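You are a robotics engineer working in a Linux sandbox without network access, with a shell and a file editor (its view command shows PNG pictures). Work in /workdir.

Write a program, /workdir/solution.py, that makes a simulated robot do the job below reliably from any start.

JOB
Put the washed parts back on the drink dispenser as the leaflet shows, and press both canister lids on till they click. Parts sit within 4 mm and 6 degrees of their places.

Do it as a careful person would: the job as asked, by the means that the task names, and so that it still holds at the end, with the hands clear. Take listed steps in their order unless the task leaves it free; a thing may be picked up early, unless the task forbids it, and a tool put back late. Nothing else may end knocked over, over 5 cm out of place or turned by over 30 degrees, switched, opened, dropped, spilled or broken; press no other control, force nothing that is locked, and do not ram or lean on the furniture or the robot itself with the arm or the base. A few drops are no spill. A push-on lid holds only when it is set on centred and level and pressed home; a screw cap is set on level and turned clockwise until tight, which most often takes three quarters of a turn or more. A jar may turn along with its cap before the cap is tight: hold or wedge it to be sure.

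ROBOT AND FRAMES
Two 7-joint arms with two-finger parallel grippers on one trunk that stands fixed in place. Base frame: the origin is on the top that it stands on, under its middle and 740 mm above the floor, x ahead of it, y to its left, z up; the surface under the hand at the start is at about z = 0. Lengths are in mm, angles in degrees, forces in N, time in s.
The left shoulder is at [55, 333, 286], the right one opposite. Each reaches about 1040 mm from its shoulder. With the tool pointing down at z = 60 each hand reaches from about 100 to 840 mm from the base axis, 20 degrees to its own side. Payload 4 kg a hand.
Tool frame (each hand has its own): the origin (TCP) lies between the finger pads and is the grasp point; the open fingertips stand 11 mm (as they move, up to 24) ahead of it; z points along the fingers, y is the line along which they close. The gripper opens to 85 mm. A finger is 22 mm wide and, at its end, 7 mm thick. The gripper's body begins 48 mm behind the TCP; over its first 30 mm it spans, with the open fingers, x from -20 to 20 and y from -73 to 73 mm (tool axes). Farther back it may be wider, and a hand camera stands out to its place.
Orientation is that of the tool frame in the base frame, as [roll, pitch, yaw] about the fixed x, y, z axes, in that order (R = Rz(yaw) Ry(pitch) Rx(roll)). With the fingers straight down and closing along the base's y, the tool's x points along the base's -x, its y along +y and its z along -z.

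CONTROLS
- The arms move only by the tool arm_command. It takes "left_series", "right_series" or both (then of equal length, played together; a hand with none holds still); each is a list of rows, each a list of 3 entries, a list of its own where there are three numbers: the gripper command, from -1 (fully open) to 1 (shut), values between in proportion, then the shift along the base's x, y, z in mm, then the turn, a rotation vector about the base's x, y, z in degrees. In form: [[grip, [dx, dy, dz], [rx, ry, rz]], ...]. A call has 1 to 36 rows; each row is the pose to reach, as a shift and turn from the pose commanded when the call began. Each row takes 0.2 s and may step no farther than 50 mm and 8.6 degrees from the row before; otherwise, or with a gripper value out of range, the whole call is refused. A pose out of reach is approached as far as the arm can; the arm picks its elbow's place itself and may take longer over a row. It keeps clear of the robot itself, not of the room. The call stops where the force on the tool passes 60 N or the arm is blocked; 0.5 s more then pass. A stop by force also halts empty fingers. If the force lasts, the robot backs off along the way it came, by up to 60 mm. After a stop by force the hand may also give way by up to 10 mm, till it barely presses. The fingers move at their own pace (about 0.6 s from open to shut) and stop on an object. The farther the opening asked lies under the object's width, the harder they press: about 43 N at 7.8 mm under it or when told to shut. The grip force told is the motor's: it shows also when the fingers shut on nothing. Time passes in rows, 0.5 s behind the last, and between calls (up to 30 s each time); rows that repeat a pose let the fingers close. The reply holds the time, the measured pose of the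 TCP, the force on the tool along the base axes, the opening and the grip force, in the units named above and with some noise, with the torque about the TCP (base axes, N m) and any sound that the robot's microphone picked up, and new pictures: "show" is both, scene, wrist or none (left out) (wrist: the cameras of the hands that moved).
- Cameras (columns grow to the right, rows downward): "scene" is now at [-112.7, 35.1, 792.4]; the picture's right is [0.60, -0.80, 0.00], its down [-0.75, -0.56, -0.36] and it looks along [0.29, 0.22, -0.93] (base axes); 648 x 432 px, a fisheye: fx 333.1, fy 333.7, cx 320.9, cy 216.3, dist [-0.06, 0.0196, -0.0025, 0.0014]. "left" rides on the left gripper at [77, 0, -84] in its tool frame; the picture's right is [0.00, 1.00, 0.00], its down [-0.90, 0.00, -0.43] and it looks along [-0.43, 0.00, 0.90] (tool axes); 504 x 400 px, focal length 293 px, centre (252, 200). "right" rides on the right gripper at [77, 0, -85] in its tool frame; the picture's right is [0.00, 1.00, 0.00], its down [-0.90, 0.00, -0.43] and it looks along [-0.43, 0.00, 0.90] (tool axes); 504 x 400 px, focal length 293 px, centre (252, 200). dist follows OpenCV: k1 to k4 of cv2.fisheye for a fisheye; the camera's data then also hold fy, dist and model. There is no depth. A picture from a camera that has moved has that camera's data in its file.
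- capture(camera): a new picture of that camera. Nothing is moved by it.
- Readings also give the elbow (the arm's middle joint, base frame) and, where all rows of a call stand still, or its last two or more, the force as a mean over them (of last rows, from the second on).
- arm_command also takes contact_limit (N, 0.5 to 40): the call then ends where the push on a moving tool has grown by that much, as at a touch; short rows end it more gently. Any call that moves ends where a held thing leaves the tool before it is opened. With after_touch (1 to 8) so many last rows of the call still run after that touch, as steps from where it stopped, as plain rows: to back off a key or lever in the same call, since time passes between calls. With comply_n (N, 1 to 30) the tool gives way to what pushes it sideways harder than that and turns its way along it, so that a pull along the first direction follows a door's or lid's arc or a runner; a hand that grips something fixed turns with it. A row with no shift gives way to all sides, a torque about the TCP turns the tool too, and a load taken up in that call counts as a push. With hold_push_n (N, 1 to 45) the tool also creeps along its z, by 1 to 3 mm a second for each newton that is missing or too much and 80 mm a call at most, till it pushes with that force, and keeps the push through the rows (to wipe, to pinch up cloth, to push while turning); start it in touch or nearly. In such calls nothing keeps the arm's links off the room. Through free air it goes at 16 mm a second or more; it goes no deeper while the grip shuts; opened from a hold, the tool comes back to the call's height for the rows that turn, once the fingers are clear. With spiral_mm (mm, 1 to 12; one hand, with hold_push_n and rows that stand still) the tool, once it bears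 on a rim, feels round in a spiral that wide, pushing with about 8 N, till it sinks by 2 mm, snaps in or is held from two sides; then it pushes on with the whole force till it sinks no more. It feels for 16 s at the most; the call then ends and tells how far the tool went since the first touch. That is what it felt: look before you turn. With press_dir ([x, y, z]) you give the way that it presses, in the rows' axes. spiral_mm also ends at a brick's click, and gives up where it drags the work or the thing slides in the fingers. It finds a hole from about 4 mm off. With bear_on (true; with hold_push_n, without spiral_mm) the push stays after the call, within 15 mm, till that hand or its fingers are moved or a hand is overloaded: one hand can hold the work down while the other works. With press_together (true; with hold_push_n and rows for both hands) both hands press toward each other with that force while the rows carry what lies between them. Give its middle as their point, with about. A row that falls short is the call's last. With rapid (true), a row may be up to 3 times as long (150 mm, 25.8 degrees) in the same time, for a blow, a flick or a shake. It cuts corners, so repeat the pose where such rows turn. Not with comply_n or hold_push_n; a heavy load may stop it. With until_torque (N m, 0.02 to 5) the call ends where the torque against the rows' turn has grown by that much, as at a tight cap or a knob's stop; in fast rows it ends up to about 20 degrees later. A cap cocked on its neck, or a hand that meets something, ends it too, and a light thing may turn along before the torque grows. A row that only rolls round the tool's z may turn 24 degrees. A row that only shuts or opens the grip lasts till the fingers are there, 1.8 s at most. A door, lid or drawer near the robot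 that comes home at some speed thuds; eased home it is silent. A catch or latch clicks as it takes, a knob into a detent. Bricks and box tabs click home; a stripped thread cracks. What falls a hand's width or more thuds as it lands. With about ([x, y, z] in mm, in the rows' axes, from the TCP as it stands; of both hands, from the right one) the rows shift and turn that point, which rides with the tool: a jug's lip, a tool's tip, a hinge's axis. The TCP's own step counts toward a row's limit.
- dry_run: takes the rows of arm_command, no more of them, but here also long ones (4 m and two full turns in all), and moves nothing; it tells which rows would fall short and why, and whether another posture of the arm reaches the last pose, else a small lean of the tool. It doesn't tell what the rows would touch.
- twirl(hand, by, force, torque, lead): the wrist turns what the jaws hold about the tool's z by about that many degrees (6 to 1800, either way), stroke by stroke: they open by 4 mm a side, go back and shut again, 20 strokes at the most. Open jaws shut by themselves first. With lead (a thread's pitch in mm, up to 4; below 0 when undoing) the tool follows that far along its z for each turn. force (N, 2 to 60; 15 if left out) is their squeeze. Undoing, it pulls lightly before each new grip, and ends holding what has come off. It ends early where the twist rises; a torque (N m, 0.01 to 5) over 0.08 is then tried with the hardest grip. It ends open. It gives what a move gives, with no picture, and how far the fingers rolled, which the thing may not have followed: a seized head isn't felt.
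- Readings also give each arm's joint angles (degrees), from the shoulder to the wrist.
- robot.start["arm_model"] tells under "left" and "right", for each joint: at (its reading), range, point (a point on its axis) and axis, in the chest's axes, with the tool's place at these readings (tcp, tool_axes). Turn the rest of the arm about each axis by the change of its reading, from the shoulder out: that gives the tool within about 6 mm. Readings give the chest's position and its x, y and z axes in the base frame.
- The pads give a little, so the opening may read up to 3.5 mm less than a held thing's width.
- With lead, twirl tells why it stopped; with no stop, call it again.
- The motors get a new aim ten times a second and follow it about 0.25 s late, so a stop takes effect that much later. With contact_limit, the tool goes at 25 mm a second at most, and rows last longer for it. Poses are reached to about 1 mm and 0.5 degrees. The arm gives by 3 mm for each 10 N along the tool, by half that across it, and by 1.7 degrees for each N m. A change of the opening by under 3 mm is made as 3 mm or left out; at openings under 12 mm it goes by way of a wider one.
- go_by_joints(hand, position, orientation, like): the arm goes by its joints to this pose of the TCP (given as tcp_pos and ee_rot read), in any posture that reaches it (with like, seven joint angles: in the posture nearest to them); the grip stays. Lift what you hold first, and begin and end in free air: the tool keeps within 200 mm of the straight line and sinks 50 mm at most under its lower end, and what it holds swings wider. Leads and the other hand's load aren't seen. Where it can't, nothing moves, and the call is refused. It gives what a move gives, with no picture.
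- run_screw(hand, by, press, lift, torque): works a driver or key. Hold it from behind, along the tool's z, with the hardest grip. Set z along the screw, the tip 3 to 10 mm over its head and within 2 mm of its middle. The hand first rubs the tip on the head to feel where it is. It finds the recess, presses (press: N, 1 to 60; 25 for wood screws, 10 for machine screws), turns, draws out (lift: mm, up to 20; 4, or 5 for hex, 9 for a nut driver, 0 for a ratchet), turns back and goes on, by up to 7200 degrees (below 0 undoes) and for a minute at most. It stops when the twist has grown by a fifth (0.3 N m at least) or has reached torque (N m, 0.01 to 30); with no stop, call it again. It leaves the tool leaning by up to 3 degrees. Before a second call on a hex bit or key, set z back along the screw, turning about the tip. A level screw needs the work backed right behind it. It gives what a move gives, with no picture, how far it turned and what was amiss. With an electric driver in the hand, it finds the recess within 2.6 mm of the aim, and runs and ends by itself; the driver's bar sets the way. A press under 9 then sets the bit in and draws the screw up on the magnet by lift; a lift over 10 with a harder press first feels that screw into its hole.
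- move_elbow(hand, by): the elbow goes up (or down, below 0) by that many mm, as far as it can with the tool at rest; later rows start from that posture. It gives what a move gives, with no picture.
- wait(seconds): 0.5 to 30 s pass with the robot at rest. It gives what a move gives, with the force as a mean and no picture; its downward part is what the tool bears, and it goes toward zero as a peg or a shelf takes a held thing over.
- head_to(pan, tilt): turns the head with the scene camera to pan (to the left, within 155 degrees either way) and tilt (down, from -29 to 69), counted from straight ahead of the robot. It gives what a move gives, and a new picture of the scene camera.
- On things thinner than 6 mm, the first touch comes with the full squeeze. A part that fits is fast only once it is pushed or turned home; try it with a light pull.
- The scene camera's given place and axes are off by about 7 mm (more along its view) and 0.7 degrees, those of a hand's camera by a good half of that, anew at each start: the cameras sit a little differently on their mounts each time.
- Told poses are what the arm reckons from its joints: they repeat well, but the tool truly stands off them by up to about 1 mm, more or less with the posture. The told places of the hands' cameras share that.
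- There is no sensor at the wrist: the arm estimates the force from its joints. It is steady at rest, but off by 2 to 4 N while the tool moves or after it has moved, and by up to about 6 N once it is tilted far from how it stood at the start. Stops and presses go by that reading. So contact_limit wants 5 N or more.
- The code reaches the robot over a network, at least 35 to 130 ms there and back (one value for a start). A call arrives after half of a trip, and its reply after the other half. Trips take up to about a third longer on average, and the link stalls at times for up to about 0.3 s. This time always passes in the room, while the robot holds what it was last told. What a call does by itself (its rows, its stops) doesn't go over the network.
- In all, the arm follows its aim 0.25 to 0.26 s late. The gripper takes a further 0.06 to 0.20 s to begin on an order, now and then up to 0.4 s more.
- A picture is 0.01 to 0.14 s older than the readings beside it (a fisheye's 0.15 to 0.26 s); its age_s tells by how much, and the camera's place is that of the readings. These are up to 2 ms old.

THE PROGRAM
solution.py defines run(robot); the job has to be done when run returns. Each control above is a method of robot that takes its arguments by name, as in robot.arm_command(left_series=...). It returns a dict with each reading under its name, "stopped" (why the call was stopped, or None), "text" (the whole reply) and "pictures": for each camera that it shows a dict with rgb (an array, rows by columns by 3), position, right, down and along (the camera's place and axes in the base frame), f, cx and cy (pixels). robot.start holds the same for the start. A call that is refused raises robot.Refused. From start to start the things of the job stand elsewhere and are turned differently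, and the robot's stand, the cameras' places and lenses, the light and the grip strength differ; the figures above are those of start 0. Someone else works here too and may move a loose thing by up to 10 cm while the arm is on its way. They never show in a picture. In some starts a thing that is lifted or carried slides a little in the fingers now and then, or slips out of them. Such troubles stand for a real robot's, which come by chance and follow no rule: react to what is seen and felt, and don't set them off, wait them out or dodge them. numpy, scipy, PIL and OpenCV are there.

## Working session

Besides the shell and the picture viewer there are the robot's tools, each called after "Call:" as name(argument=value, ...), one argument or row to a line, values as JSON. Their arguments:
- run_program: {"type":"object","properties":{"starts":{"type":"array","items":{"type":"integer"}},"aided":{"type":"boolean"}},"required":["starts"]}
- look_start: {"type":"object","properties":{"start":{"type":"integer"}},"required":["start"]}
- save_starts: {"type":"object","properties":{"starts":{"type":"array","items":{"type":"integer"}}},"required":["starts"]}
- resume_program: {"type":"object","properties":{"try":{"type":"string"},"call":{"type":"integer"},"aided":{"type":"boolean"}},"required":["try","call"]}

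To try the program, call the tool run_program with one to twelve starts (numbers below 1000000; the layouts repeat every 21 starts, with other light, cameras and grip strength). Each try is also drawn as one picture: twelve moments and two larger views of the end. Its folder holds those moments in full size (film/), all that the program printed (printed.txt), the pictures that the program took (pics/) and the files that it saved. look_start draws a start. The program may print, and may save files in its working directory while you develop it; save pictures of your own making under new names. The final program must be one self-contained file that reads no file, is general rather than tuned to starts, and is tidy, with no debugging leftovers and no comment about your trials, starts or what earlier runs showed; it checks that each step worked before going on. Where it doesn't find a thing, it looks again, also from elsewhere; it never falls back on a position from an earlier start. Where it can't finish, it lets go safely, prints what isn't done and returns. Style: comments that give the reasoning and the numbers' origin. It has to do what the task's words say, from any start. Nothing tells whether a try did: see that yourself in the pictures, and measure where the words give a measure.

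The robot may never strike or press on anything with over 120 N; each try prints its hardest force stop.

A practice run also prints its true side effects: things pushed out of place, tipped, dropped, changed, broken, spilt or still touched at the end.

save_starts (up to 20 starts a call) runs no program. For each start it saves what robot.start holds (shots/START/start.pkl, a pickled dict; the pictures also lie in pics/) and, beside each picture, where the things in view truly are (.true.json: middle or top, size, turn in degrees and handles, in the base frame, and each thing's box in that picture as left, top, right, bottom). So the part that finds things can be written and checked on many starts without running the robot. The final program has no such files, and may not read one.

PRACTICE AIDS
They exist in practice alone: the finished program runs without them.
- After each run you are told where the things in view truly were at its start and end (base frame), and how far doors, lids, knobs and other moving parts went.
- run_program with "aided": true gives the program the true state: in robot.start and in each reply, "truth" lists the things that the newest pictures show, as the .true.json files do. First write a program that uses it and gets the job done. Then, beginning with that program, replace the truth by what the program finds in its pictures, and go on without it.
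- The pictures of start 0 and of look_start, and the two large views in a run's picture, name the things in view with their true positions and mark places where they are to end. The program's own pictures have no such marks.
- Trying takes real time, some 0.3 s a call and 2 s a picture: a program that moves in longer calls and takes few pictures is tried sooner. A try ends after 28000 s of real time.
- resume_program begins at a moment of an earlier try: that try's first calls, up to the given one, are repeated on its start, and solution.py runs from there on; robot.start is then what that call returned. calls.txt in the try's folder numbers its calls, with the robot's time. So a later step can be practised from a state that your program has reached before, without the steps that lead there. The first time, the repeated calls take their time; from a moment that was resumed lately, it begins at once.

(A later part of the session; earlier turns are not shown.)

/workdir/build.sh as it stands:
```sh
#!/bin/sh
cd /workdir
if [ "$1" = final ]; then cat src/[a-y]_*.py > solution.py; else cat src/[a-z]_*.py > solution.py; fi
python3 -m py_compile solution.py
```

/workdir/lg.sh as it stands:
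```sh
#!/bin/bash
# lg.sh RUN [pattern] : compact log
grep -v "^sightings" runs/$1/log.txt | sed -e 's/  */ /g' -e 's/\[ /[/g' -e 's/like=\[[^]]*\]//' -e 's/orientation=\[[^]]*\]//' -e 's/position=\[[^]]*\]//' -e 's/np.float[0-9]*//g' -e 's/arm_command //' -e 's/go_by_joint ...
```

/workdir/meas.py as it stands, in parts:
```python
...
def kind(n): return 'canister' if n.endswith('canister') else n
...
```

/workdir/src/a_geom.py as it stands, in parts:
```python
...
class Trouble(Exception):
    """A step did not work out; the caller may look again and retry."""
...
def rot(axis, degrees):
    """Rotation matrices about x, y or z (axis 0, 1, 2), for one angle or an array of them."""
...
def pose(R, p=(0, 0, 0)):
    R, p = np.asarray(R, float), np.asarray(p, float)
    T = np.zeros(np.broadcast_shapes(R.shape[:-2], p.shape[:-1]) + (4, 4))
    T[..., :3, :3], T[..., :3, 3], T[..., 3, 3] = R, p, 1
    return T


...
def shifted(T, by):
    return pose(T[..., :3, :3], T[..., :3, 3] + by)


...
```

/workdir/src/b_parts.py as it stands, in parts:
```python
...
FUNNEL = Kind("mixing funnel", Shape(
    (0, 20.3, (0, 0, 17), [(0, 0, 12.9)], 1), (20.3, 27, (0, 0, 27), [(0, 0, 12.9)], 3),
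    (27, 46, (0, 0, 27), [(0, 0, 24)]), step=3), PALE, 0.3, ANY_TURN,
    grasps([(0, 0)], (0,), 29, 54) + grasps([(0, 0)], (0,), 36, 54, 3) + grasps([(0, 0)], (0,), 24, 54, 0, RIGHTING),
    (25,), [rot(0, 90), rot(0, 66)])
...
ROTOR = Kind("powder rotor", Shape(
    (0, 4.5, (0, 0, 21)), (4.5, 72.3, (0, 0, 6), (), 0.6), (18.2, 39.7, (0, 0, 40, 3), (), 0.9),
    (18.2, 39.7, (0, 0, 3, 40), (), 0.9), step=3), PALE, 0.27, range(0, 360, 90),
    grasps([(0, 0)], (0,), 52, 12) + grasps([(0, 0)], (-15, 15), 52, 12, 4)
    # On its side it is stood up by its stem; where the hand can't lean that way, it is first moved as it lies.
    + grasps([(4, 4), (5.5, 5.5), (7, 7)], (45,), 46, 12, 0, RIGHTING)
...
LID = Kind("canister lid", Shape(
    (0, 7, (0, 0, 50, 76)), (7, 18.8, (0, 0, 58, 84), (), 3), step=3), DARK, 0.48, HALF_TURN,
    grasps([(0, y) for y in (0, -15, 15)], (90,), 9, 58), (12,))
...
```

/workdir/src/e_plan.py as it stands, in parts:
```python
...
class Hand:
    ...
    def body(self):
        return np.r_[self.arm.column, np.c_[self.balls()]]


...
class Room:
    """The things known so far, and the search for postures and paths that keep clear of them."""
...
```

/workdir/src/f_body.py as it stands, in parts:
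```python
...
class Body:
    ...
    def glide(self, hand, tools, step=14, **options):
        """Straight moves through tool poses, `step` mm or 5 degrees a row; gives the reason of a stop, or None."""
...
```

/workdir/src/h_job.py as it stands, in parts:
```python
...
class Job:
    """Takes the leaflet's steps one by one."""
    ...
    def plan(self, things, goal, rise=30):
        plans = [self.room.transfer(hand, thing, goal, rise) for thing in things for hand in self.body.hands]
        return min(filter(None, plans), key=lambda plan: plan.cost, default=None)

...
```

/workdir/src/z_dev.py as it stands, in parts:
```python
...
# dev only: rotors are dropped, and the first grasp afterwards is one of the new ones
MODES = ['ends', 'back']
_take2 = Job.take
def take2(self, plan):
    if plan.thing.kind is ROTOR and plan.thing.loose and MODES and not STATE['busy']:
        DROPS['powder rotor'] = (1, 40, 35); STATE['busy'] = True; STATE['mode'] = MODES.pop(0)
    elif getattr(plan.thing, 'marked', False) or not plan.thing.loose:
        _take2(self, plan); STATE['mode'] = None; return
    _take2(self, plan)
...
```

Call:
run_program(
  starts=[3,13,4,18],
  aided=true,
)

```text
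start 3: the program ran to its end; ended at 359 s after 145 calls; force stops 0; side effects: none; picture: runs/039_start3/film.png
truly, at the start (base frame, mm): drip pan middle [303.0, 250.0, 12.0], turned 1.0 degrees; cup grid middle [330.0, 376.0, 11.0], turned -3.0 degrees; bowl bridge middle [302.0, 484.0, 13.0], turned 2.0 degrees; steam hood middle [177.0, 815.0, 10.0], turned 131.0 degrees; cocoa canister middle [302.0, 809.0, 45.0], turned -93.0 degrees; mixing funnel middle [428.0, 1019.0, 23.0], turned -9.0 degrees; steam hood middle [91.0, 1029.0, 10.0], turned -79.0 degrees; malt canister middle [505.0, 888.0, 45.0], turned 56.0 degrees; powder rotor middle [156.0, 936.0, 37.0], turned 17.0 degrees; canister lid middle [486.0, 195.0, 10.0], turned -37.0 degrees; canister lid middle [111.0, 139.0, 10.0], turned -134.0 degrees; tiffin lid middle [365.0, 2.0, 10.0], turned -90.0 degrees; medium tiffin tin middle [263.0, -95.0, 24.0], turned -90.0 degrees; tiffin handle middle [358.0, -165.0, 21.0], turned -90.0 degrees; drink dispenser middle [320.0, 650.0, 87.0], turned -90.0 degrees; deep tiffin tin middle [263.0, -232.0, 28.0], turned -90.0 degrees
truly, at the end (base frame, mm): drip pan middle [303.0, 250.0, 12.0], turned 1.0 degrees; cup grid middle [330.0, 376.0, 11.0], turned -3.0 degrees; bowl bridge middle [302.0, 484.0, 13.0], turned 2.0 degrees; mixing funnel middle [275.0, 982.0, 23.0], turned 92.0 degrees; steam hood middle [177.0, 815.0, 10.0], turned 131.0 degrees; cocoa canister middle [348.0, 695.0, 210.0], turned -90.0 degrees; powder rotor middle [376.0, 605.0, 207.0], turned 0.0 degrees; mixing funnel middle [428.0, 1019.0, 23.0], turned -9.0 degrees; steam hood middle [91.0, 1029.0, 10.0], turned -79.0 degrees; malt canister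 middle [349.0, 605.0, 210.0], turned -90.0 degrees; powder rotor middle [374.0, 695.0, 207.0], turned -90.0 degrees; canister lid middle [486.0, 195.0, 10.0], turned -37.0 degrees; canister lid middle [111.0, 139.0, 10.0], turned -134.0 degrees; leaflet middle [656.0, 398.0, 133.0], turned -92.0 degrees; tiffin lid middle [365.0, 2.0, 10.0], turned -90.0 degrees; drink dispenser middle [320.0, 650.0, 87.0], turned -90.0 degrees

start 13: the program ran to its end; ended at 434 s after 188 calls; force stops 0; side effects: none; picture: runs/039_start13/film.png
truly, at the start (base frame, mm): drip pan middle [217.0, -55.0, 12.0], turned -2.0 degrees; cup grid middle [232.0, 67.0, 11.0], turned 4.0 degrees; bowl bridge middle [295.0, 172.0, 13.0], turned -3.0 degrees; mixing funnel middle [270.0, 816.0, 23.0], turned 86.0 degrees; steam hood middle [21.0, 540.0, 10.0], turned 158.0 degrees; cocoa canister middle [284.0, 545.0, 45.0], turned -94.0 degrees; powder rotor middle [516.0, 427.0, 37.0], turned -175.0 degrees; mixing funnel middle [367.0, 786.0, 23.0], turned -174.0 degrees; steam hood middle [56.0, 757.0, 10.0], turned -179.0 degrees; malt canister middle [456.0, 715.0, 45.0], turned -171.0 degrees; powder rotor middle [314.0, 682.0, 37.0], turned -74.0 degrees; canister lid middle [354.0, -168.0, 10.0], turned -7.0 degrees; canister lid middle [197.0, -231.0, 10.0], turned -150.0 degrees; leaflet middle [591.0, 50.0, 133.0], turned -103.0 degrees; drink dispenser middle [270.0, 350.0, 87.0], turned -90.0 degrees
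truly, at the end (base frame, mm): drip pan middle [217.0, -55.0, 12.0], turned -2.0 degrees; cup grid middle [232.0, 67.0, 11.0], turned 4.0 degrees; bowl bridge middle [295.0, 172.0, 13.0], turned -3.0 degrees; mixing funnel middle [270.0, 816.0, 23.0], turned 86.0 degrees; steam hood middle [21.0, 540.0, 10.0], turned 158.0 degrees; cocoa canister middle [298.0, 394.0, 210.0], turned -90.0 degrees; powder rotor middle [325.0, 305.0, 207.0], turned 179.0 degrees; steam hood middle [56.0, 757.0, 10.0], turned -179.0 degrees; malt canister middle [299.0, 305.0, 210.0], turned -90.0 degrees; powder rotor middle [325.0, 394.0, 207.0], turned -91.0 degrees; canister lid middle [354.0, -168.0, 10.0], turned -7.0 degrees; canister lid middle [197.0, -231.0, 10.0], turned -150.0 degrees; drink dispenser middle [270.0, 350.0, 87.0], turned -90.0 degrees; leaflet middle [591.0, 50.0, 133.0], turned -103.0 degrees; tiffin lid middle [315.0, -298.0, 10.0], turned -90.0 degrees

start 4: the program ran to its end; ended at 422 s after 189 calls; force stops 0; side effects: none; picture: runs/039_start4/film.png
truly, at the start (base frame, mm): drip pan middle [250.0, 208.0, 12.0], turned 5.0 degrees; cup grid middle [298.0, 337.0, 11.0], turned -4.0 degrees; bowl bridge middle [259.0, 442.0, 13.0], turned -4.0 degrees; mixing funnel middle [317.0, 1074.0, 23.0], turned 105.0 degrees; steam hood middle [509.0, 914.0, 10.0], turned 147.0 degrees; cocoa canister middle [63.0, 835.0, 45.0], turned -156.0 degrees; powder rotor middle [234.0, 811.0, 37.0], turned -20.0 degrees; mixing funnel middle [267.0, 983.0, 23.0], turned -132.0 degrees; steam hood middle [485.0, 706.0, 10.0], turned 41.0 degrees; malt canister middle [37.0, 620.0, 45.0], turned 30.0 degrees; powder rotor middle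 [124.0, 1123.0, 37.0], turned 156.0 degrees; canister lid middle [234.0, 89.0, 10.0], turned -93.0 degrees; canister lid middle [183.0, -26.0, 10.0], turned -80.0 degrees; tiffin lid middle [315.0, -48.0, 10.0], turned -90.0 degrees; leaflet middle [516.0, 374.0, 133.0], turned -91.0 degrees; medium tiffin tin middle [213.0, -145.0, 24.0], turned -90.0 degrees
truly, at the end (base frame, mm): drip pan middle [250.0, 208.0, 12.0], turned 5.0 degrees; cup grid middle [298.0, 337.0, 11.0], turned -4.0 degrees; bowl bridge middle [259.0, 442.0, 13.0], turned -4.0 degrees; mixing funnel middle [317.0, 1074.0, 23.0], turned 105.0 degrees; cocoa canister middle [298.0, 645.0, 210.0], turned -90.0 degrees; powder rotor middle [325.0, 646.0, 207.0], turned -91.0 degrees; mixing funnel middle [267.0, 983.0, 23.0], turned -132.0 degrees; steam hood middle [485.0, 706.0, 10.0], turned 41.0 degrees; malt canister middle [299.0, 555.0, 210.0], turned -90.0 degrees; powder rotor middle [326.0, 554.0, 207.0], turned 89.0 degrees; canister lid middle [234.0, 89.0, 10.0], turned -93.0 degrees; canister lid middle [183.0, -26.0, 10.0], turned -80.0 degrees; leaflet middle [516.0, 374.0, 133.0], turned -91.0 degrees; drink dispenser middle [270.0, 600.0, 87.0], turned -90.0 degrees; tiffin lid middle [315.0, -48.0, 10.0], turned -90.0 degrees

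start 18: the program ran to its end; ended at 388 s after 165 calls; force stops 0; side effects: none; picture: runs/039_start18/film.png
truly, at the start (base frame, mm): drip pan middle [405.0, -138.0, 12.0], turned -73.0 degrees; cup grid middle [411.0, 49.0, 11.0], turned 178.0 degrees; bowl bridge middle [364.0, 144.0, 13.0], turned -178.0 degrees; mixing funnel middle [234.0, 804.0, 23.0], turned 18.0 degrees; steam hood middle [64.0, 566.0, 10.0], turned -141.0 degrees; cocoa canister middle [298.0, 516.0, 45.0], turned -121.0 degrees; powder rotor middle [590.0, 455.0, 37.0], turned 142.0 degrees; steam hood middle [366.0, 629.0, 10.0], turned 60.0 degrees; malt canister middle [498.0, 668.0, 45.0], turned -144.0 degrees; powder rotor middle [507.0, 489.0, 37.0], turned 169.0 degrees; canister lid middle [218.0, 44.0, 10.0], turned 160.0 degrees; canister lid middle [214.0, -258.0, 10.0], turned -17.0 degrees; leaflet middle [615.0, -15.0, 133.0], turned -91.0 degrees; drink dispenser middle [320.0, 300.0, 87.0], turned -90.0 degrees
truly, at the end (base frame, mm): drip pan middle [405.0, -138.0, 12.0], turned -73.0 degrees; cup grid middle [411.0, 49.0, 11.0], turned 178.0 degrees; bowl bridge middle [364.0, 144.0, 13.0], turned -178.0 degrees; mixing funnel middle [234.0, 804.0, 23.0], turned 18.0 degrees; steam hood middle [64.0, 566.0, 10.0], turned -141.0 degrees; cocoa canister middle [348.0, 345.0, 210.0], turned -90.0 degrees; powder rotor middle [375.0, 345.0, 207.0], turned -179.0 degrees; mixing funnel middle [98.0, 443.0, 23.0], turned -149.0 degrees; steam hood middle [366.0, 629.0, 10.0], turned 60.0 degrees; malt canister middle [349.0, 255.0, 210.0], turned -90.0 degrees; powder rotor middle [376.0, 256.0, 207.0], turned 90.0 degrees; canister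 lid middle [218.0, 44.0, 10.0], turned 160.0 degrees; canister lid middle [214.0, -258.0, 10.0], turned -17.0 degrees; drink dispenser middle [320.0, 300.0, 87.0], turned -90.0 degrees; leaflet middle [615.0, -15.0, 133.0], turned -91.0 degrees
```

```bash
cd /workdir; for s in 3 13 4 18; do echo "== $s"; ./lg.sh 039_start$s "^>>|^fallen|4 rows to 1.00" | sed -e 's/.*4 rows to 1.00.* w \([0-9.]*\) .*/grip \1/' | cut -c1-110 | tr '\n' ';' | sed -e 's/>> //g'; echo; done
```

```text
== 3
grip 2.9;grip 58.1;grip 12.1;grip 12.1;FORCED DROP (1, 40, 35) [156.2 935.5 106. ];grip 0.0;the powder rotor slipped out;fallen 12.6s 0.0 None;fallen 16.2s 0.21 ([122.1, 924.4, -0. ], [0.0, -0.0, 1.0], ([-0.9, 0.4, -0. , -0.6], 0));grip 12.1;grip 12.1;FORCED DROP (1, 40, 35) [351.4 981.7 106.6];grip 0.0;the powder rotor slipped out;fallen 6.0s 0.0 None;fallen 9.4s 0.16 ([329.9, 1014.7, -0. ], [0.0, -0.0, 1.0], ([-1.1, 0.7, -0. , 3.8], 0));grip 12.1;All parts are in place.;
== 13
grip 57.9;grip 57.9;grip 12.2;FORCED DROP (1, 40, 35) [526.9 430.2 136.9];grip 0.0;the powder rotor slipped out;grip 0.0;fallen 10.3s 0.2 ([613.4, 417.2, 21.5], [0.98, 0.06, -0.17], ([-35.6, -2.8, 41.5, 26. ], 99));grip 73.0;grip 73.0;grip 11.5;grip 12.2;grip 12.2;FORCED DROP (1, 40, 35) [422.9 452.8 202. ];grip 0.0;the powder rotor slipped out;fallen 5.0s 0.26 ([506.4, 541.2, -0. ], [-0.0, -0.0, 1.0], ([0.4, 0.2, -0. , 0.8], 0));grip 12.2;All parts are in place.;
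== 4
grip 58.0;grip 58.0;grip 11.9;FORCED DROP (1, 40, 35) [234. 809.8 106.5];grip 0.0;the powder rotor slipped out;fallen 9.6s 0.17 ([247.7, 852.2, 0. ], [0.0, -0.0, 1.0], ([0.7, -0.8, 0. , -0.1], 0));grip 11.9;grip 11.9;FORCED DROP (1, 40, 35) [122.1 1118.2 106. ];grip 0.0;the powder rotor slipped out;fallen 1.3s 0.0 None;fallen 0.4s 0.0 None;fallen 3.2s 0.0 None;fallen 13.4s 0.19 ([146.8, 1171.8, 0. ], [0.0, -0.0, 1.0], ([-0.2, -1.2, 0. , 1.9], 0));grip 11.9;grip 11.9;All parts are in place.;
== 18
the cocoa canister is not where it was;the cocoa canister is not where it was;fallen 29.4s 0.21 ([383.2, 478.9, -0. ], [-0.0, -0.0, 1.0], ([0. , -0.2, -0. , 0.8], 0));grip 58.0;grip 58.0;grip 11.9;FORCED DROP (1, 40, 35) [589.9 454.3 106.4];grip 0.0;the powder rotor slipped out;fallen 6.6s 0.22 ([616.6, 486.6, 0. ], [0.0, -0.0, 1.0], ([-0.4, -1.4, 0. , -1.2], 0));grip 11.9;grip 11.9;FORCED DROP (1, 40, 35) [507.4 488.9 105.7];grip 0.0;the powder rotor slipped out;fallen 9.8s 0.24 ([523.5, 524.4, 0. ], [0.0, -0.0, 1.0], ([0.5, -0.6, 0. , 1.1], 0));grip 11.9;All parts are in place.;
```

```bash
cd /workdir; sed -i "s/DROPS\['powder rotor'\] = (1, 40, 35)/DROPS['powder rotor'] = (1, 50, 45)/; s/MODES = \['ends', 'back'\]/MODES = ['back', 'ends']/" src/z_dev.py; ./build.sh
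```

```text
(no output)
```

Call:
run_program(
  starts=[3,13,10,16],
  aided=true,
)

```text
start 3: the program ran to its end; ended at 504 s after 174 calls; force stops 0; side effects: none; picture: runs/040_start3/film.png
truly, at the start (base frame, mm): drip pan middle [303.0, 250.0, 12.0], turned 1.0 degrees; cup grid middle [330.0, 376.0, 11.0], turned -3.0 degrees; bowl bridge middle [302.0, 484.0, 13.0], turned 2.0 degrees; steam hood middle [177.0, 815.0, 10.0], turned 131.0 degrees; cocoa canister middle [302.0, 809.0, 45.0], turned -93.0 degrees; mixing funnel middle [428.0, 1019.0, 23.0], turned -9.0 degrees; steam hood middle [91.0, 1029.0, 10.0], turned -79.0 degrees; malt canister middle [505.0, 888.0, 45.0], turned 56.0 degrees; powder rotor middle [156.0, 936.0, 37.0], turned 17.0 degrees; canister lid middle [486.0, 195.0, 10.0], turned -37.0 degrees; canister lid middle [111.0, 139.0, 10.0], turned -134.0 degrees; tiffin lid middle [365.0, 2.0, 10.0], turned -90.0 degrees; medium tiffin tin middle [263.0, -95.0, 24.0], turned -90.0 degrees; tiffin handle middle [358.0, -165.0, 21.0], turned -90.0 degrees; drink dispenser middle [320.0, 650.0, 87.0], turned -90.0 degrees; deep tiffin tin middle [263.0, -232.0, 28.0], turned -90.0 degrees
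truly, at the end (base frame, mm): drip pan middle [303.0, 250.0, 12.0], turned 1.0 degrees; cup grid middle [330.0, 376.0, 11.0], turned -3.0 degrees; bowl bridge middle [302.0, 484.0, 13.0], turned 2.0 degrees; mixing funnel middle [275.0, 982.0, 23.0], turned 92.0 degrees; steam hood middle [177.0, 815.0, 10.0], turned 131.0 degrees; cocoa canister middle [348.0, 694.0, 210.0], turned -90.0 degrees; powder rotor middle [231.0, 1033.0, 16.0], turned 59.0 degrees; mixing funnel middle [428.0, 1019.0, 23.0], turned -9.0 degrees; steam hood middle [91.0, 1029.0, 10.0], turned -79.0 degrees; malt canister middle [349.0, 605.0, 210.0], turned -90.0 degrees; powder rotor middle [374.0, 694.0, 207.0], turned 90.0 degrees; canister lid middle [486.0, 195.0, 10.0], turned -37.0 degrees; canister lid middle [111.0, 139.0, 10.0], turned -134.0 degrees; tiffin lid middle [365.0, 2.0, 10.0], turned -90.0 degrees; drink dispenser middle [320.0, 650.0, 87.0], turned -90.0 degrees; medium tiffin tin middle [263.0, -95.0, 24.0], turned -90.0 degrees

start 13: the program ran to its end; ended at 676 s after 278 calls; force stops 0; side effects: none; picture: runs/040_start13/film.png
truly, at the start (base frame, mm): drip pan middle [217.0, -55.0, 12.0], turned -2.0 degrees; cup grid middle [232.0, 67.0, 11.0], turned 4.0 degrees; bowl bridge middle [295.0, 172.0, 13.0], turned -3.0 degrees; mixing funnel middle [270.0, 816.0, 23.0], turned 86.0 degrees; steam hood middle [21.0, 540.0, 10.0], turned 158.0 degrees; cocoa canister middle [284.0, 545.0, 45.0], turned -94.0 degrees; powder rotor middle [516.0, 427.0, 37.0], turned -175.0 degrees; mixing funnel middle [367.0, 786.0, 23.0], turned -174.0 degrees; steam hood middle [56.0, 757.0, 10.0], turned -179.0 degrees; malt canister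 middle [456.0, 715.0, 45.0], turned -171.0 degrees; powder rotor middle [314.0, 682.0, 37.0], turned -74.0 degrees; canister lid middle [354.0, -168.0, 10.0], turned -7.0 degrees; canister lid middle [197.0, -231.0, 10.0], turned -150.0 degrees; leaflet middle [591.0, 50.0, 133.0], turned -103.0 degrees; drink dispenser middle [270.0, 350.0, 87.0], turned -90.0 degrees
truly, at the end (base frame, mm): drip pan middle [217.0, -55.0, 12.0], turned -2.0 degrees; cup grid middle [232.0, 67.0, 11.0], turned 4.0 degrees; bowl bridge middle [295.0, 172.0, 13.0], turned -3.0 degrees; mixing funnel middle [270.0, 816.0, 23.0], turned 86.0 degrees; steam hood middle [21.0, 540.0, 10.0], turned 158.0 degrees; cocoa canister middle [297.0, 395.0, 210.0], turned -90.0 degrees; powder rotor middle [324.0, 305.0, 207.0], turned -1.0 degrees; mixing funnel middle [367.0, 786.0, 23.0], turned -174.0 degrees; steam hood middle [56.0, 757.0, 10.0], turned -179.0 degrees; malt canister middle [298.0, 306.0, 210.0], turned -90.0 degrees; powder rotor middle [324.0, 395.0, 207.0], turned -90.0 degrees; canister lid middle [354.0, -168.0, 10.0], turned -7.0 degrees; canister lid middle [197.0, -231.0, 10.0], turned -150.0 degrees; drink dispenser middle [270.0, 350.0, 87.0], turned -90.0 degrees; leaflet middle [591.0, 50.0, 133.0], turned -103.0 degrees

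start 10: the program ran to its end; ended at 393 s after 182 calls; force stops 0; side effects: none; picture: runs/040_start10/film.png
truly, at the start (base frame, mm): drip pan middle [298.0, -150.0, 12.0], turned 0.0 degrees; cup grid middle [296.0, -22.0, 11.0], turned -2.0 degrees; bowl bridge middle [402.0, 90.0, 13.0], turned 2.0 degrees; mixing funnel middle [157.0, 705.0, 23.0], turned 65.0 degrees; steam hood middle [563.0, 366.0, 10.0], turned 99.0 degrees; cocoa canister middle [258.0, 415.0, 45.0], turned -91.0 degrees; powder rotor middle [517.0, 587.0, 37.0], turned 113.0 degrees; mixing funnel middle [304.0, 763.0, 23.0], turned 89.0 degrees; steam hood middle [170.0, 510.0, 10.0], turned -162.0 degrees; malt canister middle [294.0, 572.0, 45.0], turned 155.0 degrees; powder rotor middle [397.0, 708.0, 37.0], turned -177.0 degrees; canister lid middle [462.0, -15.0, 10.0], turned 57.0 degrees; canister lid middle [118.0, -147.0, 10.0], turned -106.0 degrees; drink dispenser middle [320.0, 250.0, 87.0], turned -90.0 degrees; leaflet middle [662.0, -71.0, 133.0], turned -89.0 degrees
truly, at the end (base frame, mm): drip pan middle [298.0, -150.0, 12.0], turned 0.0 degrees; cup grid middle [296.0, -22.0, 11.0], turned -2.0 degrees; bowl bridge middle [402.0, 90.0, 13.0], turned 2.0 degrees; mixing funnel middle [157.0, 705.0, 23.0], turned 65.0 degrees; steam hood middle [563.0, 366.0, 10.0], turned 99.0 degrees; cocoa canister middle [348.0, 296.0, 210.0], turned -90.0 degrees; powder rotor middle [376.0, 205.0, 207.0], turned 180.0 degrees; mixing funnel middle [304.0, 763.0, 23.0], turned 89.0 degrees; steam hood middle [170.0, 510.0, 10.0], turned -162.0 degrees; malt canister middle [349.0, 205.0, 210.0], turned -90.0 degrees; powder rotor middle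 [374.0, 296.0, 207.0], turned -180.0 degrees; canister lid middle [462.0, -15.0, 10.0], turned 57.0 degrees; canister lid middle [118.0, -147.0, 10.0], turned -106.0 degrees; leaflet middle [662.0, -71.0, 133.0], turned -89.0 degrees; drink dispenser middle [320.0, 250.0, 87.0], turned -90.0 degrees; tiffin lid middle [365.0, -398.0, 10.0], turned -90.0 degrees

start 16: the program ran to its end; ended at 856 s after 318 calls; force stops 0; side effects: none; picture: runs/040_start16/film.png
truly, at the start (base frame, mm): drip pan middle [220.0, 222.0, 12.0], turned -11.0 degrees; cup grid middle [271.0, 376.0, 11.0], turned 5.0 degrees; bowl bridge middle [296.0, 490.0, 13.0], turned 3.0 degrees; mixing funnel middle [88.0, 761.0, 23.0], turned 148.0 degrees; steam hood middle [409.0, 1078.0, 10.0], turned -10.0 degrees; cocoa canister middle [479.0, 890.0, 45.0], turned -106.0 degrees; powder rotor middle [166.0, 931.0, 37.0], turned 37.0 degrees; mixing funnel middle [605.0, 888.0, 23.0], turned 27.0 degrees; steam hood middle [317.0, 1081.0, 10.0], turned 6.0 degrees; malt canister middle [306.0, 884.0, 45.0], turned -91.0 degrees; canister lid middle [456.0, 184.0, 10.0], turned 146.0 degrees; canister lid middle [151.0, 61.0, 10.0], turned 24.0 degrees; tiffin lid middle [365.0, 2.0, 10.0], turned -90.0 degrees; medium tiffin tin middle [263.0, -95.0, 24.0], turned -90.0 degrees; tiffin handle middle [358.0, -165.0, 21.0], turned -90.0 degrees
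truly, at the end (base frame, mm): drip pan middle [220.0, 222.0, 12.0], turned -11.0 degrees; cup grid middle [271.0, 376.0, 11.0], turned 5.0 degrees; bowl bridge middle [296.0, 490.0, 13.0], turned 3.0 degrees; mixing funnel middle [88.0, 761.0, 23.0], turned 148.0 degrees; steam hood middle [409.0, 1078.0, 10.0], turned -10.0 degrees; cocoa canister middle [348.0, 696.0, 210.0], turned -90.0 degrees; powder rotor middle [375.0, 697.0, 207.0], turned 0.0 degrees; mixing funnel middle [607.0, 888.0, 23.0], turned 27.0 degrees; steam hood middle [317.0, 1081.0, 10.0], turned 6.0 degrees; malt canister middle [348.0, 606.0, 210.0], turned -90.0 degrees; powder rotor middle [375.0, 607.0, 207.0], turned 90.0 degrees; canister lid middle [456.0, 184.0, 10.0], turned 146.0 degrees; canister lid middle [151.0, 61.0, 10.0], turned 24.0 degrees; leaflet middle [659.0, 450.0, 133.0], turned -81.0 degrees; tiffin lid middle [365.0, 2.0, 10.0], turned -90.0 degrees; drink dispenser middle [320.0, 650.0, 87.0], turned -90.0 degrees
```

```bash
cd /workdir; for s in 3 13 10 16; do echo "== $s"; ./lg.sh 040_start$s "^>>|^fallen|4 rows to 1.00" | sed -e 's/.*4 rows to 1.00.* w \([0-9.]*\) .*/grip \1/' | cut -c1-70 | tr '\n' ';' | sed -e 's/>> //g'; echo; done
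```

```text
== 3
grip 2.9;grip 58.1;grip 12.1;the powder rotor slipped out;fallen 21.1s 0.27 ([155.2, 935.7, -0. ], [-0.0, -0.0, 1.0], ([-0.8, -0;grip 12.1;FORCED DROP (1, 50, 45) [154. 933.4 204.9];grip 0.0;the powder rotor slipped out;fallen 7.4s 0.25 ([73.4, 925.2, 21.5], [-0.67, -0.73, -0.16], ([23.4, ;grip 11.7;the powder rotor slipped out;fallen 9.7s 0.28 ([161.9, 898.2, 0. ], [-0.0, -0.0, 1.0], ([-0.1, -0.8;grip 12.1;grip 12.1;FORCED DROP (1, 50, 45) [351.9 981. 110.6];grip 0.0;the powder rotor slipped out;fallen 4.7s 0.16 ([257.6, 1009.4, 22.9], [-0.76, 0.63, -0.18], ([26.6,;no grasp takes the powder rotor to its place;no grasp takes the powder rotor to its place;fallen 7.2s 0.17 ([271.2, 968.9, 63.2], [0.21, 0.82, -0.53], ([40.2, -;no grasp takes the powder rotor to its place;fallen 6.4s 0.17 ([271.3, 969.1, 62.8], [0.23, 0.81, -0.55], ([40.3, -;no grasp takes the powder rotor to its place;fallen 6.3s 0.17 ([271.3, 969.2, 62.7], [0.22, 0.81, -0.55], ([40.3, -;no grasp takes the powder rotor to its place;fallen 7.0s 0.25 ([271.4, 970.1, 60.8], [0.19, 0.77, -0.61], ([40.4, -;no grasp takes the powder rotor to its place;fallen 9.2s 0.17 ([257.6, 1008.8, 23. ], [-0.75, 0.64, -0.16], ([26.6,;no grasp takes the powder rotor to its place;fallen 12.6s 0.18 ([271.3, 969.1, 63.2], [0.21, 0.82, -0.53], ([40.3, ;no grasp takes the powder rotor to its place;fallen 9.8s 0.29 ([271.8, 970.3, 60.4], [0.21, 0.74, -0.64], ([40.8, -;no grasp takes the powder rotor to its place;fallen 8.2s 0.16 ([257.7, 1010.5, 20.6], [-0.76, 0.63, -0.16], ([26.7,;no grasp takes the powder rotor to its place;fallen 9.1s 0.33 ([271.5, 969.9, 60.6], [0.19, 0.72, -0.67], ([40.5, -;no grasp takes the powder rotor to its place;Not done: powder rotor, canister lid, canister lid;
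== 13
grip 57.9;grip 57.9;the malt canister slipped out;fallen 49.3s 0.32 ([459.5, 687. , -0. ], [-0.0, -0.0, 1.0], ([-0.7, 0.;grip 57.9;grip 12.2;FORCED DROP (1, 50, 45) [515.5 426.9 169.6];grip 0.0;the powder rotor slipped out;grip 0.0;fallen 6.8s 0.21 ([608.5, 459.1, 21.7], [0.99, -0.03, -0.17], ([-35.5,;grip 11.5;grip 11.5;grip 12.2;grip 12.2;FORCED DROP (1, 50, 45) [469.3 400.4 110.9];grip 0.0;the powder rotor slipped out;fallen 8.1s 0.18 ([489.6, 322.3, 23.2], [-0.1, -0.98, -0.16], ([3.6, 3;grip 73.0;grip 11.5;grip 12.2;lower failed;the powder rotor does not sit in its place;grip 11.5;lower failed;All parts are in place.;
== 10
grip 2.6;grip 58.1;grip 11.9;FORCED DROP (1, 50, 45) [398.8 706. 198.9];grip 0.0;the powder rotor slipped out;fallen 15.5s 0.2 ([402.5, 590.5, -0. ], [-0.0, -0.0, 1.0], ([0.5, 0.5,;grip 11.9;grip 11.9;FORCED DROP (1, 50, 45) [517.2 587.8 110. ];grip 0.0;the powder rotor slipped out;fallen 9.0s 0.22 ([594.4, 542.7, 22. ], [0.82, -0.54, -0.18], ([-29.6,;grip 72.9;grip 11.6;grip 11.9;All parts are in place.;
== 16
grip 58.0;the cocoa canister slipped out;fallen 28.9s 0.28 ([532.6, 866.4, 1.3], [-0.0, -0.0, 1.0], ([1. , 0.2,;grip 58.0;the cocoa canister slipped out;fallen 33.0s 0.32 ([479.7, 801. , 0. ], [-0.0, -0.0, 1.0], ([1.3, 0.6,;grip 58.0;the cocoa canister slipped out;fallen 16.8s 0.26 ([319.6, 802.1, -0. ], [-0.0, -0.0, 1.0], ([0.6, 0.6;grip 2.8;grip 58.0;grip 12.0;FORCED DROP (1, 50, 45) [166.7 931.3 109.4];grip 0.0;the powder rotor slipped out;fallen 8.8s 0.04 ([226.6, 976.5, 19.8], [0.79, 0.61, -0.01], ([-27.4, ;fallen 11.4s 0.02 ([226.6, 976.4, 20. ], [0.79, 0.61, -0.01], ([-27.4,;fallen 11.6s 0.0 None;fallen 6.3s 0.0 None;grip 12.0;the powder rotor is not where it was;fallen 6.8s 0.19 ([327.2, 835.2, 21.7], [0.56, 0.82, -0.14], ([-18.8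, ;grip 11.6;the powder rotor slipped out;fallen 3.7s 0.0 None;fallen 6.2s 0.14 ([345.9, 801.4, -0. ], [-0.0, -0.0, 1.0], ([0.9, 1.4,;grip 11.6;grip 11.6;FORCED DROP (1, 50, 45) [427.6 980.9 107.7];grip 0.0;the powder rotor slipped out;fallen 8.0s 0.0 None;fallen 9.7s 0.2 ([467.1, 985.7, 21.6], [-0.72, -0.67, -0.17], ([28.1, ;grip 72.8;grip 11.6;grip 12.0;All parts are in place.;
```

```bash
cd /workdir; cp /tmp/z_dev_clean.py src/z_dev.py; cat >> src/z_dev.py <<'E'

# dev only: some parts are tilted in the air and then have to be set aside as they hang
ONCE = {ROTOR: 35, FUNNEL: 25, LID: 20}
_take2 = Job.take
def take2(self, plan):
    _take2(self, plan)
    a = ONCE.pop(plan.thing.kind, None)
    if a:
        h = plan.hand; self.body.glide(h, [shifted(h.tool @ pose(rot(1, a)), (0, 0, 20))]); STATE['on'] = True
        raise Trouble('FORCED ASIDE')
STATE = dict(on=False)
Job.take = take2
_free = Room.free_places
def free(self, kind, rest, toward):
    if STATE['on'] and any(rest is r for r in kind.rests): return np.zeros((0, 4, 4))
    STATE['on'] = False
    return _free(self, kind, rest, toward)
Room.free_places = free
E
./build.sh
```

```text
(no output)
```

Call:
run_program(
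  starts=[9,12],
  aided=true,
)

```text
start 9: the program ran to its end; ended at 894 s after 457 calls; force stops 0; side effects: none; picture: runs/041_start9/film.png
truly, at the start (base frame, mm): drip pan middle [258.0, -70.0, 12.0], turned 14.0 degrees; cup grid middle [232.0, 71.0, 11.0], turned 1.0 degrees; bowl bridge middle [343.0, 193.0, 13.0], turned -2.0 degrees; mixing funnel middle [310.0, 744.0, 23.0], turned 163.0 degrees; steam hood middle [495.0, 546.0, 10.0], turned 155.0 degrees; cocoa canister middle [263.0, 512.0, 45.0], turned -95.0 degrees; powder rotor middle [232.0, 873.0, 37.0], turned 156.0 degrees; mixing funnel middle [85.0, 609.0, 23.0], turned -123.0 degrees; steam hood middle [202.0, 787.0, 10.0], turned 132.0 degrees; malt canister middle [289.0, 605.0, 45.0], turned -98.0 degrees; powder rotor middle [582.0, 568.0, 37.0], turned 62.0 degrees; canister lid middle [436.0, -39.0, 10.0], turned -87.0 degrees; canister lid middle [422.0, -146.0, 10.0], turned 82.0 degrees; leaflet middle [630.0, -10.0, 133.0], turned -85.0 degrees; drink dispenser middle [320.0, 350.0, 87.0], turned -90.0 degrees
truly, at the end (base frame, mm): drip pan middle [269.0, 350.0, 24.0], turned -89.0 degrees; cup grid middle [270.0, 349.0, 38.0], turned 91.0 degrees; bowl bridge middle [288.0, 350.0, 138.0], turned 90.0 degrees; mixing funnel middle [288.0, 395.0, 136.0], turned 143.0 degrees; steam hood middle [289.0, 395.0, 161.0], turned 156.0 degrees; cocoa canister middle [349.0, 396.0, 210.0], turned -90.0 degrees; mixing funnel middle [288.0, 305.0, 136.0], turned -168.0 degrees; steam hood middle [288.0, 305.0, 161.0], turned 57.0 degrees; malt canister middle [349.0, 305.0, 210.0], turned -90.0 degrees; canister lid middle [376.0, 396.0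, 258.0], turned -90.0 degrees; canister lid middle [376.0, 305.0, 258.0], turned 90.0 degrees; drink dispenser middle [320.0, 350.0, 87.0], turned -90.0 degrees; leaflet middle [630.0, -10.0, 133.0], turned -85.0 degrees

start 12: the program ran to its end; ended at 757 s after 412 calls; force stops 0; side effects: none; picture: runs/041_start12/film.png
truly, at the start (base frame, mm): drip pan middle [208.0, 137.0, 12.0], turned 60.0 degrees; cup grid middle [131.0, -70.0, 11.0], turned -77.0 degrees; bowl bridge middle [285.0, 296.0, 13.0], turned 2.0 degrees; mixing funnel middle [524.0, 783.0, 23.0], turned -24.0 degrees; steam hood middle [72.0, 661.0, 10.0], turned -80.0 degrees; cocoa canister middle [242.0, 665.0, 45.0], turned -92.0 degrees; powder rotor middle [318.0, 853.0, 37.0], turned -163.0 degrees; mixing funnel middle [491.0, 636.0, 23.0], turned -57.0 degrees; steam hood middle [277.0, 937.0, 10.0], turned 30.0 degrees; malt canister middle [236.0, 758.0, 45.0], turned -78.0 degrees; powder rotor middle [425.0, 746.0, 37.0], turned -88.0 degrees; canister lid middle [399.0, -10.0, 10.0], turned 26.0 degrees; canister lid middle [426.0, 146.0, 10.0], turned -105.0 degrees; leaflet middle [603.0, 149.0, 133.0], turned -92.0 degrees; tiffin lid middle [315.0, -148.0, 10.0], turned -90.0 degrees
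truly, at the end (base frame, mm): drip pan middle [219.0, 500.0, 24.0], turned -90.0 degrees; cup grid middle [219.0, 500.0, 38.0], turned 90.0 degrees; bowl bridge middle [238.0, 501.0, 138.0], turned 90.0 degrees; mixing funnel middle [237.0, 455.0, 136.0], turned -84.0 degrees; steam hood middle [238.0, 546.0, 161.0], turned -95.0 degrees; cocoa canister middle [299.0, 546.0, 210.0], turned -90.0 degrees; mixing funnel middle [238.0, 546.0, 136.0], turned -27.0 degrees; steam hood middle [237.0, 455.0, 161.0], turned 1.0 degrees; malt canister middle [298.0, 455.0, 210.0], turned -91.0 degrees; canister lid middle [326.0, 546.0, 258.0], turned 90.0 degrees; canister lid middle [325.0, 455.0, 258.0], turned -91.0 degrees; drink dispenser middle [270.0, 500.0, 87.0], turned -90.0 degrees; leaflet middle [603.0, 149.0, 133.0], turned -92.0 degrees; tiffin lid middle [315.0, -148.0, 10.0], turned -90.0 degrees; tiffin handle middle [308.0, -315.0, 21.0], turned -90.0 degrees; leaflet middle [562.0, -550.0, 133.0], turned -90.0 degrees
```

```bash
cd /workdir; for s in 9 12; do echo "== $s"; ./lg.sh 041_start$s "^>>|^fallen" | cut -c1-90 | tr '\n' ';' | sed -e 's/>> //g'; echo; done; ./lg.sh 041_start9 | grep -A7 "FORCED ASIDE" | cut -c1-170
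```

```text
== 9
the bowl bridge is not where it was;the bowl bridge is not where it was;FORCED ASIDE;fallen 21.5s 0.36 ([327.9, 744.8, 0. ], [0.0, -0.0, 1.0], ([-0.1, 0.8, 0. , -0. ], 0));the steam hood slipped out;fallen 6.7s 0.32 ([496.1, 557.4, -0. ], [-0.0, -0.0, 1.0], ([1.1, 0.4, -0. , -0. ], 0));FORCED ASIDE;the powder rotor slipped out;fallen 9.6s 0.21 ([570. , 673.2, 19.4], [-0.86, 0.48, -0.15], ([31. , -15.8, 39.4, -25.9],;FORCED ASIDE;fallen 3.4s 0.39 ([469.3, -45. , -0. ], [0.0, -0.0, 1.0], ([0.3, 0. , -0. , 0.1], 0));All parts are in place.;
== 12
FORCED ASIDE;fallen 19.4s 0.38 ([519.5, 745.1, -0. ], [0.0, 0.0, 1.0], ([-0.5, 0.1, -0. , -0. ], 0));FORCED ASIDE;fallen 11.4s 0.26 ([359.9, 735.9, -0. ], [0.0, 0.0, 1.0], ([-0.1, -0.1, -0. , 0.3], 0));FORCED ASIDE;fallen 5.6s 0.4 ([423.9, 145.5, -0. ], [-0.0, 0.0, 1.0], ([-0.1, 0.5, -0. , 0.5], 0));All parts are in place.;
>> FORCED ASIDE
 #112 256s J left    -> [298.2 763.1 168.9] q [-77. 37. -1. 86. -26. 66. -1.] w 53.2 F [-1.4 -0.1 -0.6] 
 #113 262s left 13 rows to 1.00 [0. 0. -168.9] [0. 0. 0.] cl=8 -> [297.9 762.7 57.6] q [-77. 47. -2. 92. -29. 53. 6.] w 53.2 F [-0.2 0.2 0. ] stopped in row 10 (left hand
 #114 264s left 4 rows to -0.39 [0. 0. 0.] [0. 0. 0.] -> [298. 762.7 57.5] q [-77. 47. -2. 92. -29. 53. 6.] w 59.2 F [0.1 0.4 -1.2] 
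 #115 265s left 8 rows to -0.39 [0.2 0.4 111.4] [-0. -0. 0.1] -> [298.5 763.3 168.5] q [-76. 37. 0. 87. -27. 67. -1.] w 59.2 F [-1.2 1. -2.3] 
 #116 266s capture camera=left 
 view 40 left [269.7 853.4 221.8]
 #117 272s J left    -> [237.2 677.9 315.3] q [-58. 12. 6. 92. -1. 77. -142.] w 59.2 F [1.6 1.2 -2.9] 
--
>> FORCED ASIDE
 #287 627s J left    -> [585.9 561.8 191. ] q [-7. 38. 4. 80. 28. 61. -33.] w 0.0 F [1.7 2.2 -1.7] stopped (left hand): the held thing left the tool; the commanded pose i
 #288 628s wait seconds=0.5 
>> the powder rotor slipped out
 #289 628s capture camera=left 
 view 99 left [650.8 563.6 278.8]
 #290 632s J left    -> [545.6 516.2 315.1] q [-21. 30. 0. 65. -0. 85. 0.] w 0.0 F [0.3 1.6 -1.6] 
 #291 633s left 4 rows to -1.00 [0. 0. 0.] [0. 0. 0.] -> [545.6 516.3 314.9] q [-21. 30. 0. 65. -0. 85. 0.] w 85.2 F [0.2 1.8 -1.1] 
--
>> FORCED ASIDE
 #387 829s J left    -> [468.8 -40. 150.1] q [33. 34. 1. 95. -26. 41. -107.] w 58.0 F [-0.1 0.6 -1.9] 
 #388 834s left 11 rows to 1.00 [0. 0. -150.1] [0. 0. 0.] cl=8 -> [468.8 -40.2 39.5] q [30. 45. -5. 100. -32. 26. -98.] w 58.0 F [2. 0.3 -0.6] stopped in row 9 (left hand
 #389 835s left 4 rows to -0.51 [0. 0. 0.] [0. 0. 0.] -> [468.7 -40.2 39.4] q [30. 45. -5. 100. -32. 26. -98.] w 64.0 F [2. 0.2 -0.6] 
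 #390 837s left 8 rows to -0.51 [0.1 0.2 110.7] [-0.1 -0.1 0. ] -> [468.7 -39.8 150.6] q [34. 34. 2. 95. -27. 42. -107.] w 64.0 F [0.6 1. -3.2] 
 #391 837s capture camera=left 
 view 131 left [459.7 58.1 196.7]
 #392 840s J left    -> [349.7 69.3 315.7] q [43. 11. 1. 92. -0. 76. -144.] w 64.0 F [1.3 0.5 -0.5] 
```

```bash
cd /workdir; cp /tmp/z_dev_clean.py src/z_dev.py; ./build.sh final; awk 'length>120{print FILENAME": "FNR}' solution.py; grep -n -E "open\(|pickle|truth|FORCED|import " solution.py; python3 -m pyflakes solution.py 2>&1 | head; diff keep/final_v3.py solution.py; cp solution.py keep/final_v4.py
```

```text
7:import itertools
8:import re
9:from collections import namedtuple
10:from contextlib import suppress
12:import cv2
13:import numpy as np
14:from numpy.linalg import inv, norm
15:from scipy.sparse.csgraph import dijkstra
16:from scipy.spatial.transform import Rotation
python3.13: No module named pyflakes
232c232
<     return [width, max(width + 16, 22)]
---
>     return [width, float(np.clip(width + 16, 22, OPEN))]
260a261,265
> def in_frame(T, takes):
>     """Grasps that were laid out in another frame, which has pose T in the part's."""
>     return [grasp._replace(tool=T @ grasp.tool) for grasp in takes]
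> 
> 
272c277
<         self.rests = [pose(R, (0, 0, -(shape.points @ R[2]).min())) for R in (np.eye(3), *sides)]
---
>         self.rests = [self.resting(R) for R in (np.eye(3), *sides)]
274a280,283
>     def resting(self, R):
>         """The pose in which the part, turned by R, touches the counter."""
>         return pose(R, (0, 0, -(self.shape.points @ R[2]).min()))
> 
332,333c341,345
<     + grasps([(4, 4), (5.5, 5.5), (7, 7)], (45,), 46, 12, 0, RIGHTING), (90, 17),
<     [rot(0, 100.5) @ rot(2, 45)])
---
>     # On its side it is stood up by its stem; where the hand can't lean that way, it is first moved as it lies.
>     + grasps([(4, 4), (5.5, 5.5), (7, 7)], (45,), 46, 12, 0, RIGHTING)
>     + in_frame(pose(rot(2, -45) @ rot(0, -90), (0, 0, 36.2)),
>                grasps([(0, -27)], (90, -90), -5.5, 12, 20) + grasps([(0, 0)], HALF_TURN, -3, 72.5, 30)),
>     (90, 17), [rot(0, 100.5) @ rot(2, 45)])
1517c1529
<         if part.kind is ROTOR:  # its round stem may roll between the jaws
---
>         if part.kind is ROTOR and beneath:  # its round stem may roll between the jaws, which matters only in its seat
1605,1614c1617,1618
<     def set_aside(self, hand):
<         """Frees a hand by setting its load down on the counter: upright if it can, else as it is held."""
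<         kind, T = hand.load.kind, hand.tool @ hand.load.T
<         places = [self.room.free_places(kind, rest, T[:3, 3]) for rest in (kind.rests[0], kind.nearest_rest(T))]
<         for place in np.concatenate(places):
<             way = self.room.way_to(hand, place, 30)
<             if way:
<                 break
<         else:
<             raise Trouble(f"there is no place for the {kind.name}")
---
>     def set_down(self, hand, way, place):
>         """Rests the load at a place on the counter."""
1621a1626,1639
>     def set_aside(self, hand):
>         """Frees a hand by setting its load on the counter: upright if it can, else on a side, else as it hangs."""
>         kind, T = hand.load.kind, hand.tool @ hand.load.T
>         hanging = at(z=20) @ kind.resting(T[:3, :3])  # with room for fingertips that may reach lower than it does
>         for rest in (kind.rests[0], kind.nearest_rest(T), hanging):
>             for place in self.room.free_places(kind, rest, T[:3, 3]):
>                 way = self.room.way_to(hand, place, 30)
>                 if way and rest is hanging:
>                     self.body.travel(hand, way.joints[-1], way.joints)
>                     return self.let_down(hand)
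>                 if way:
>                     return self.set_down(hand, way, place)
>         raise Trouble(f"there is no place for the {kind.name}")
> 
1650c1668
<         self.deliver(plan.hand, plan.put, lambda: place).T = place
---
>         self.set_down(plan.hand, plan.put, place)
```

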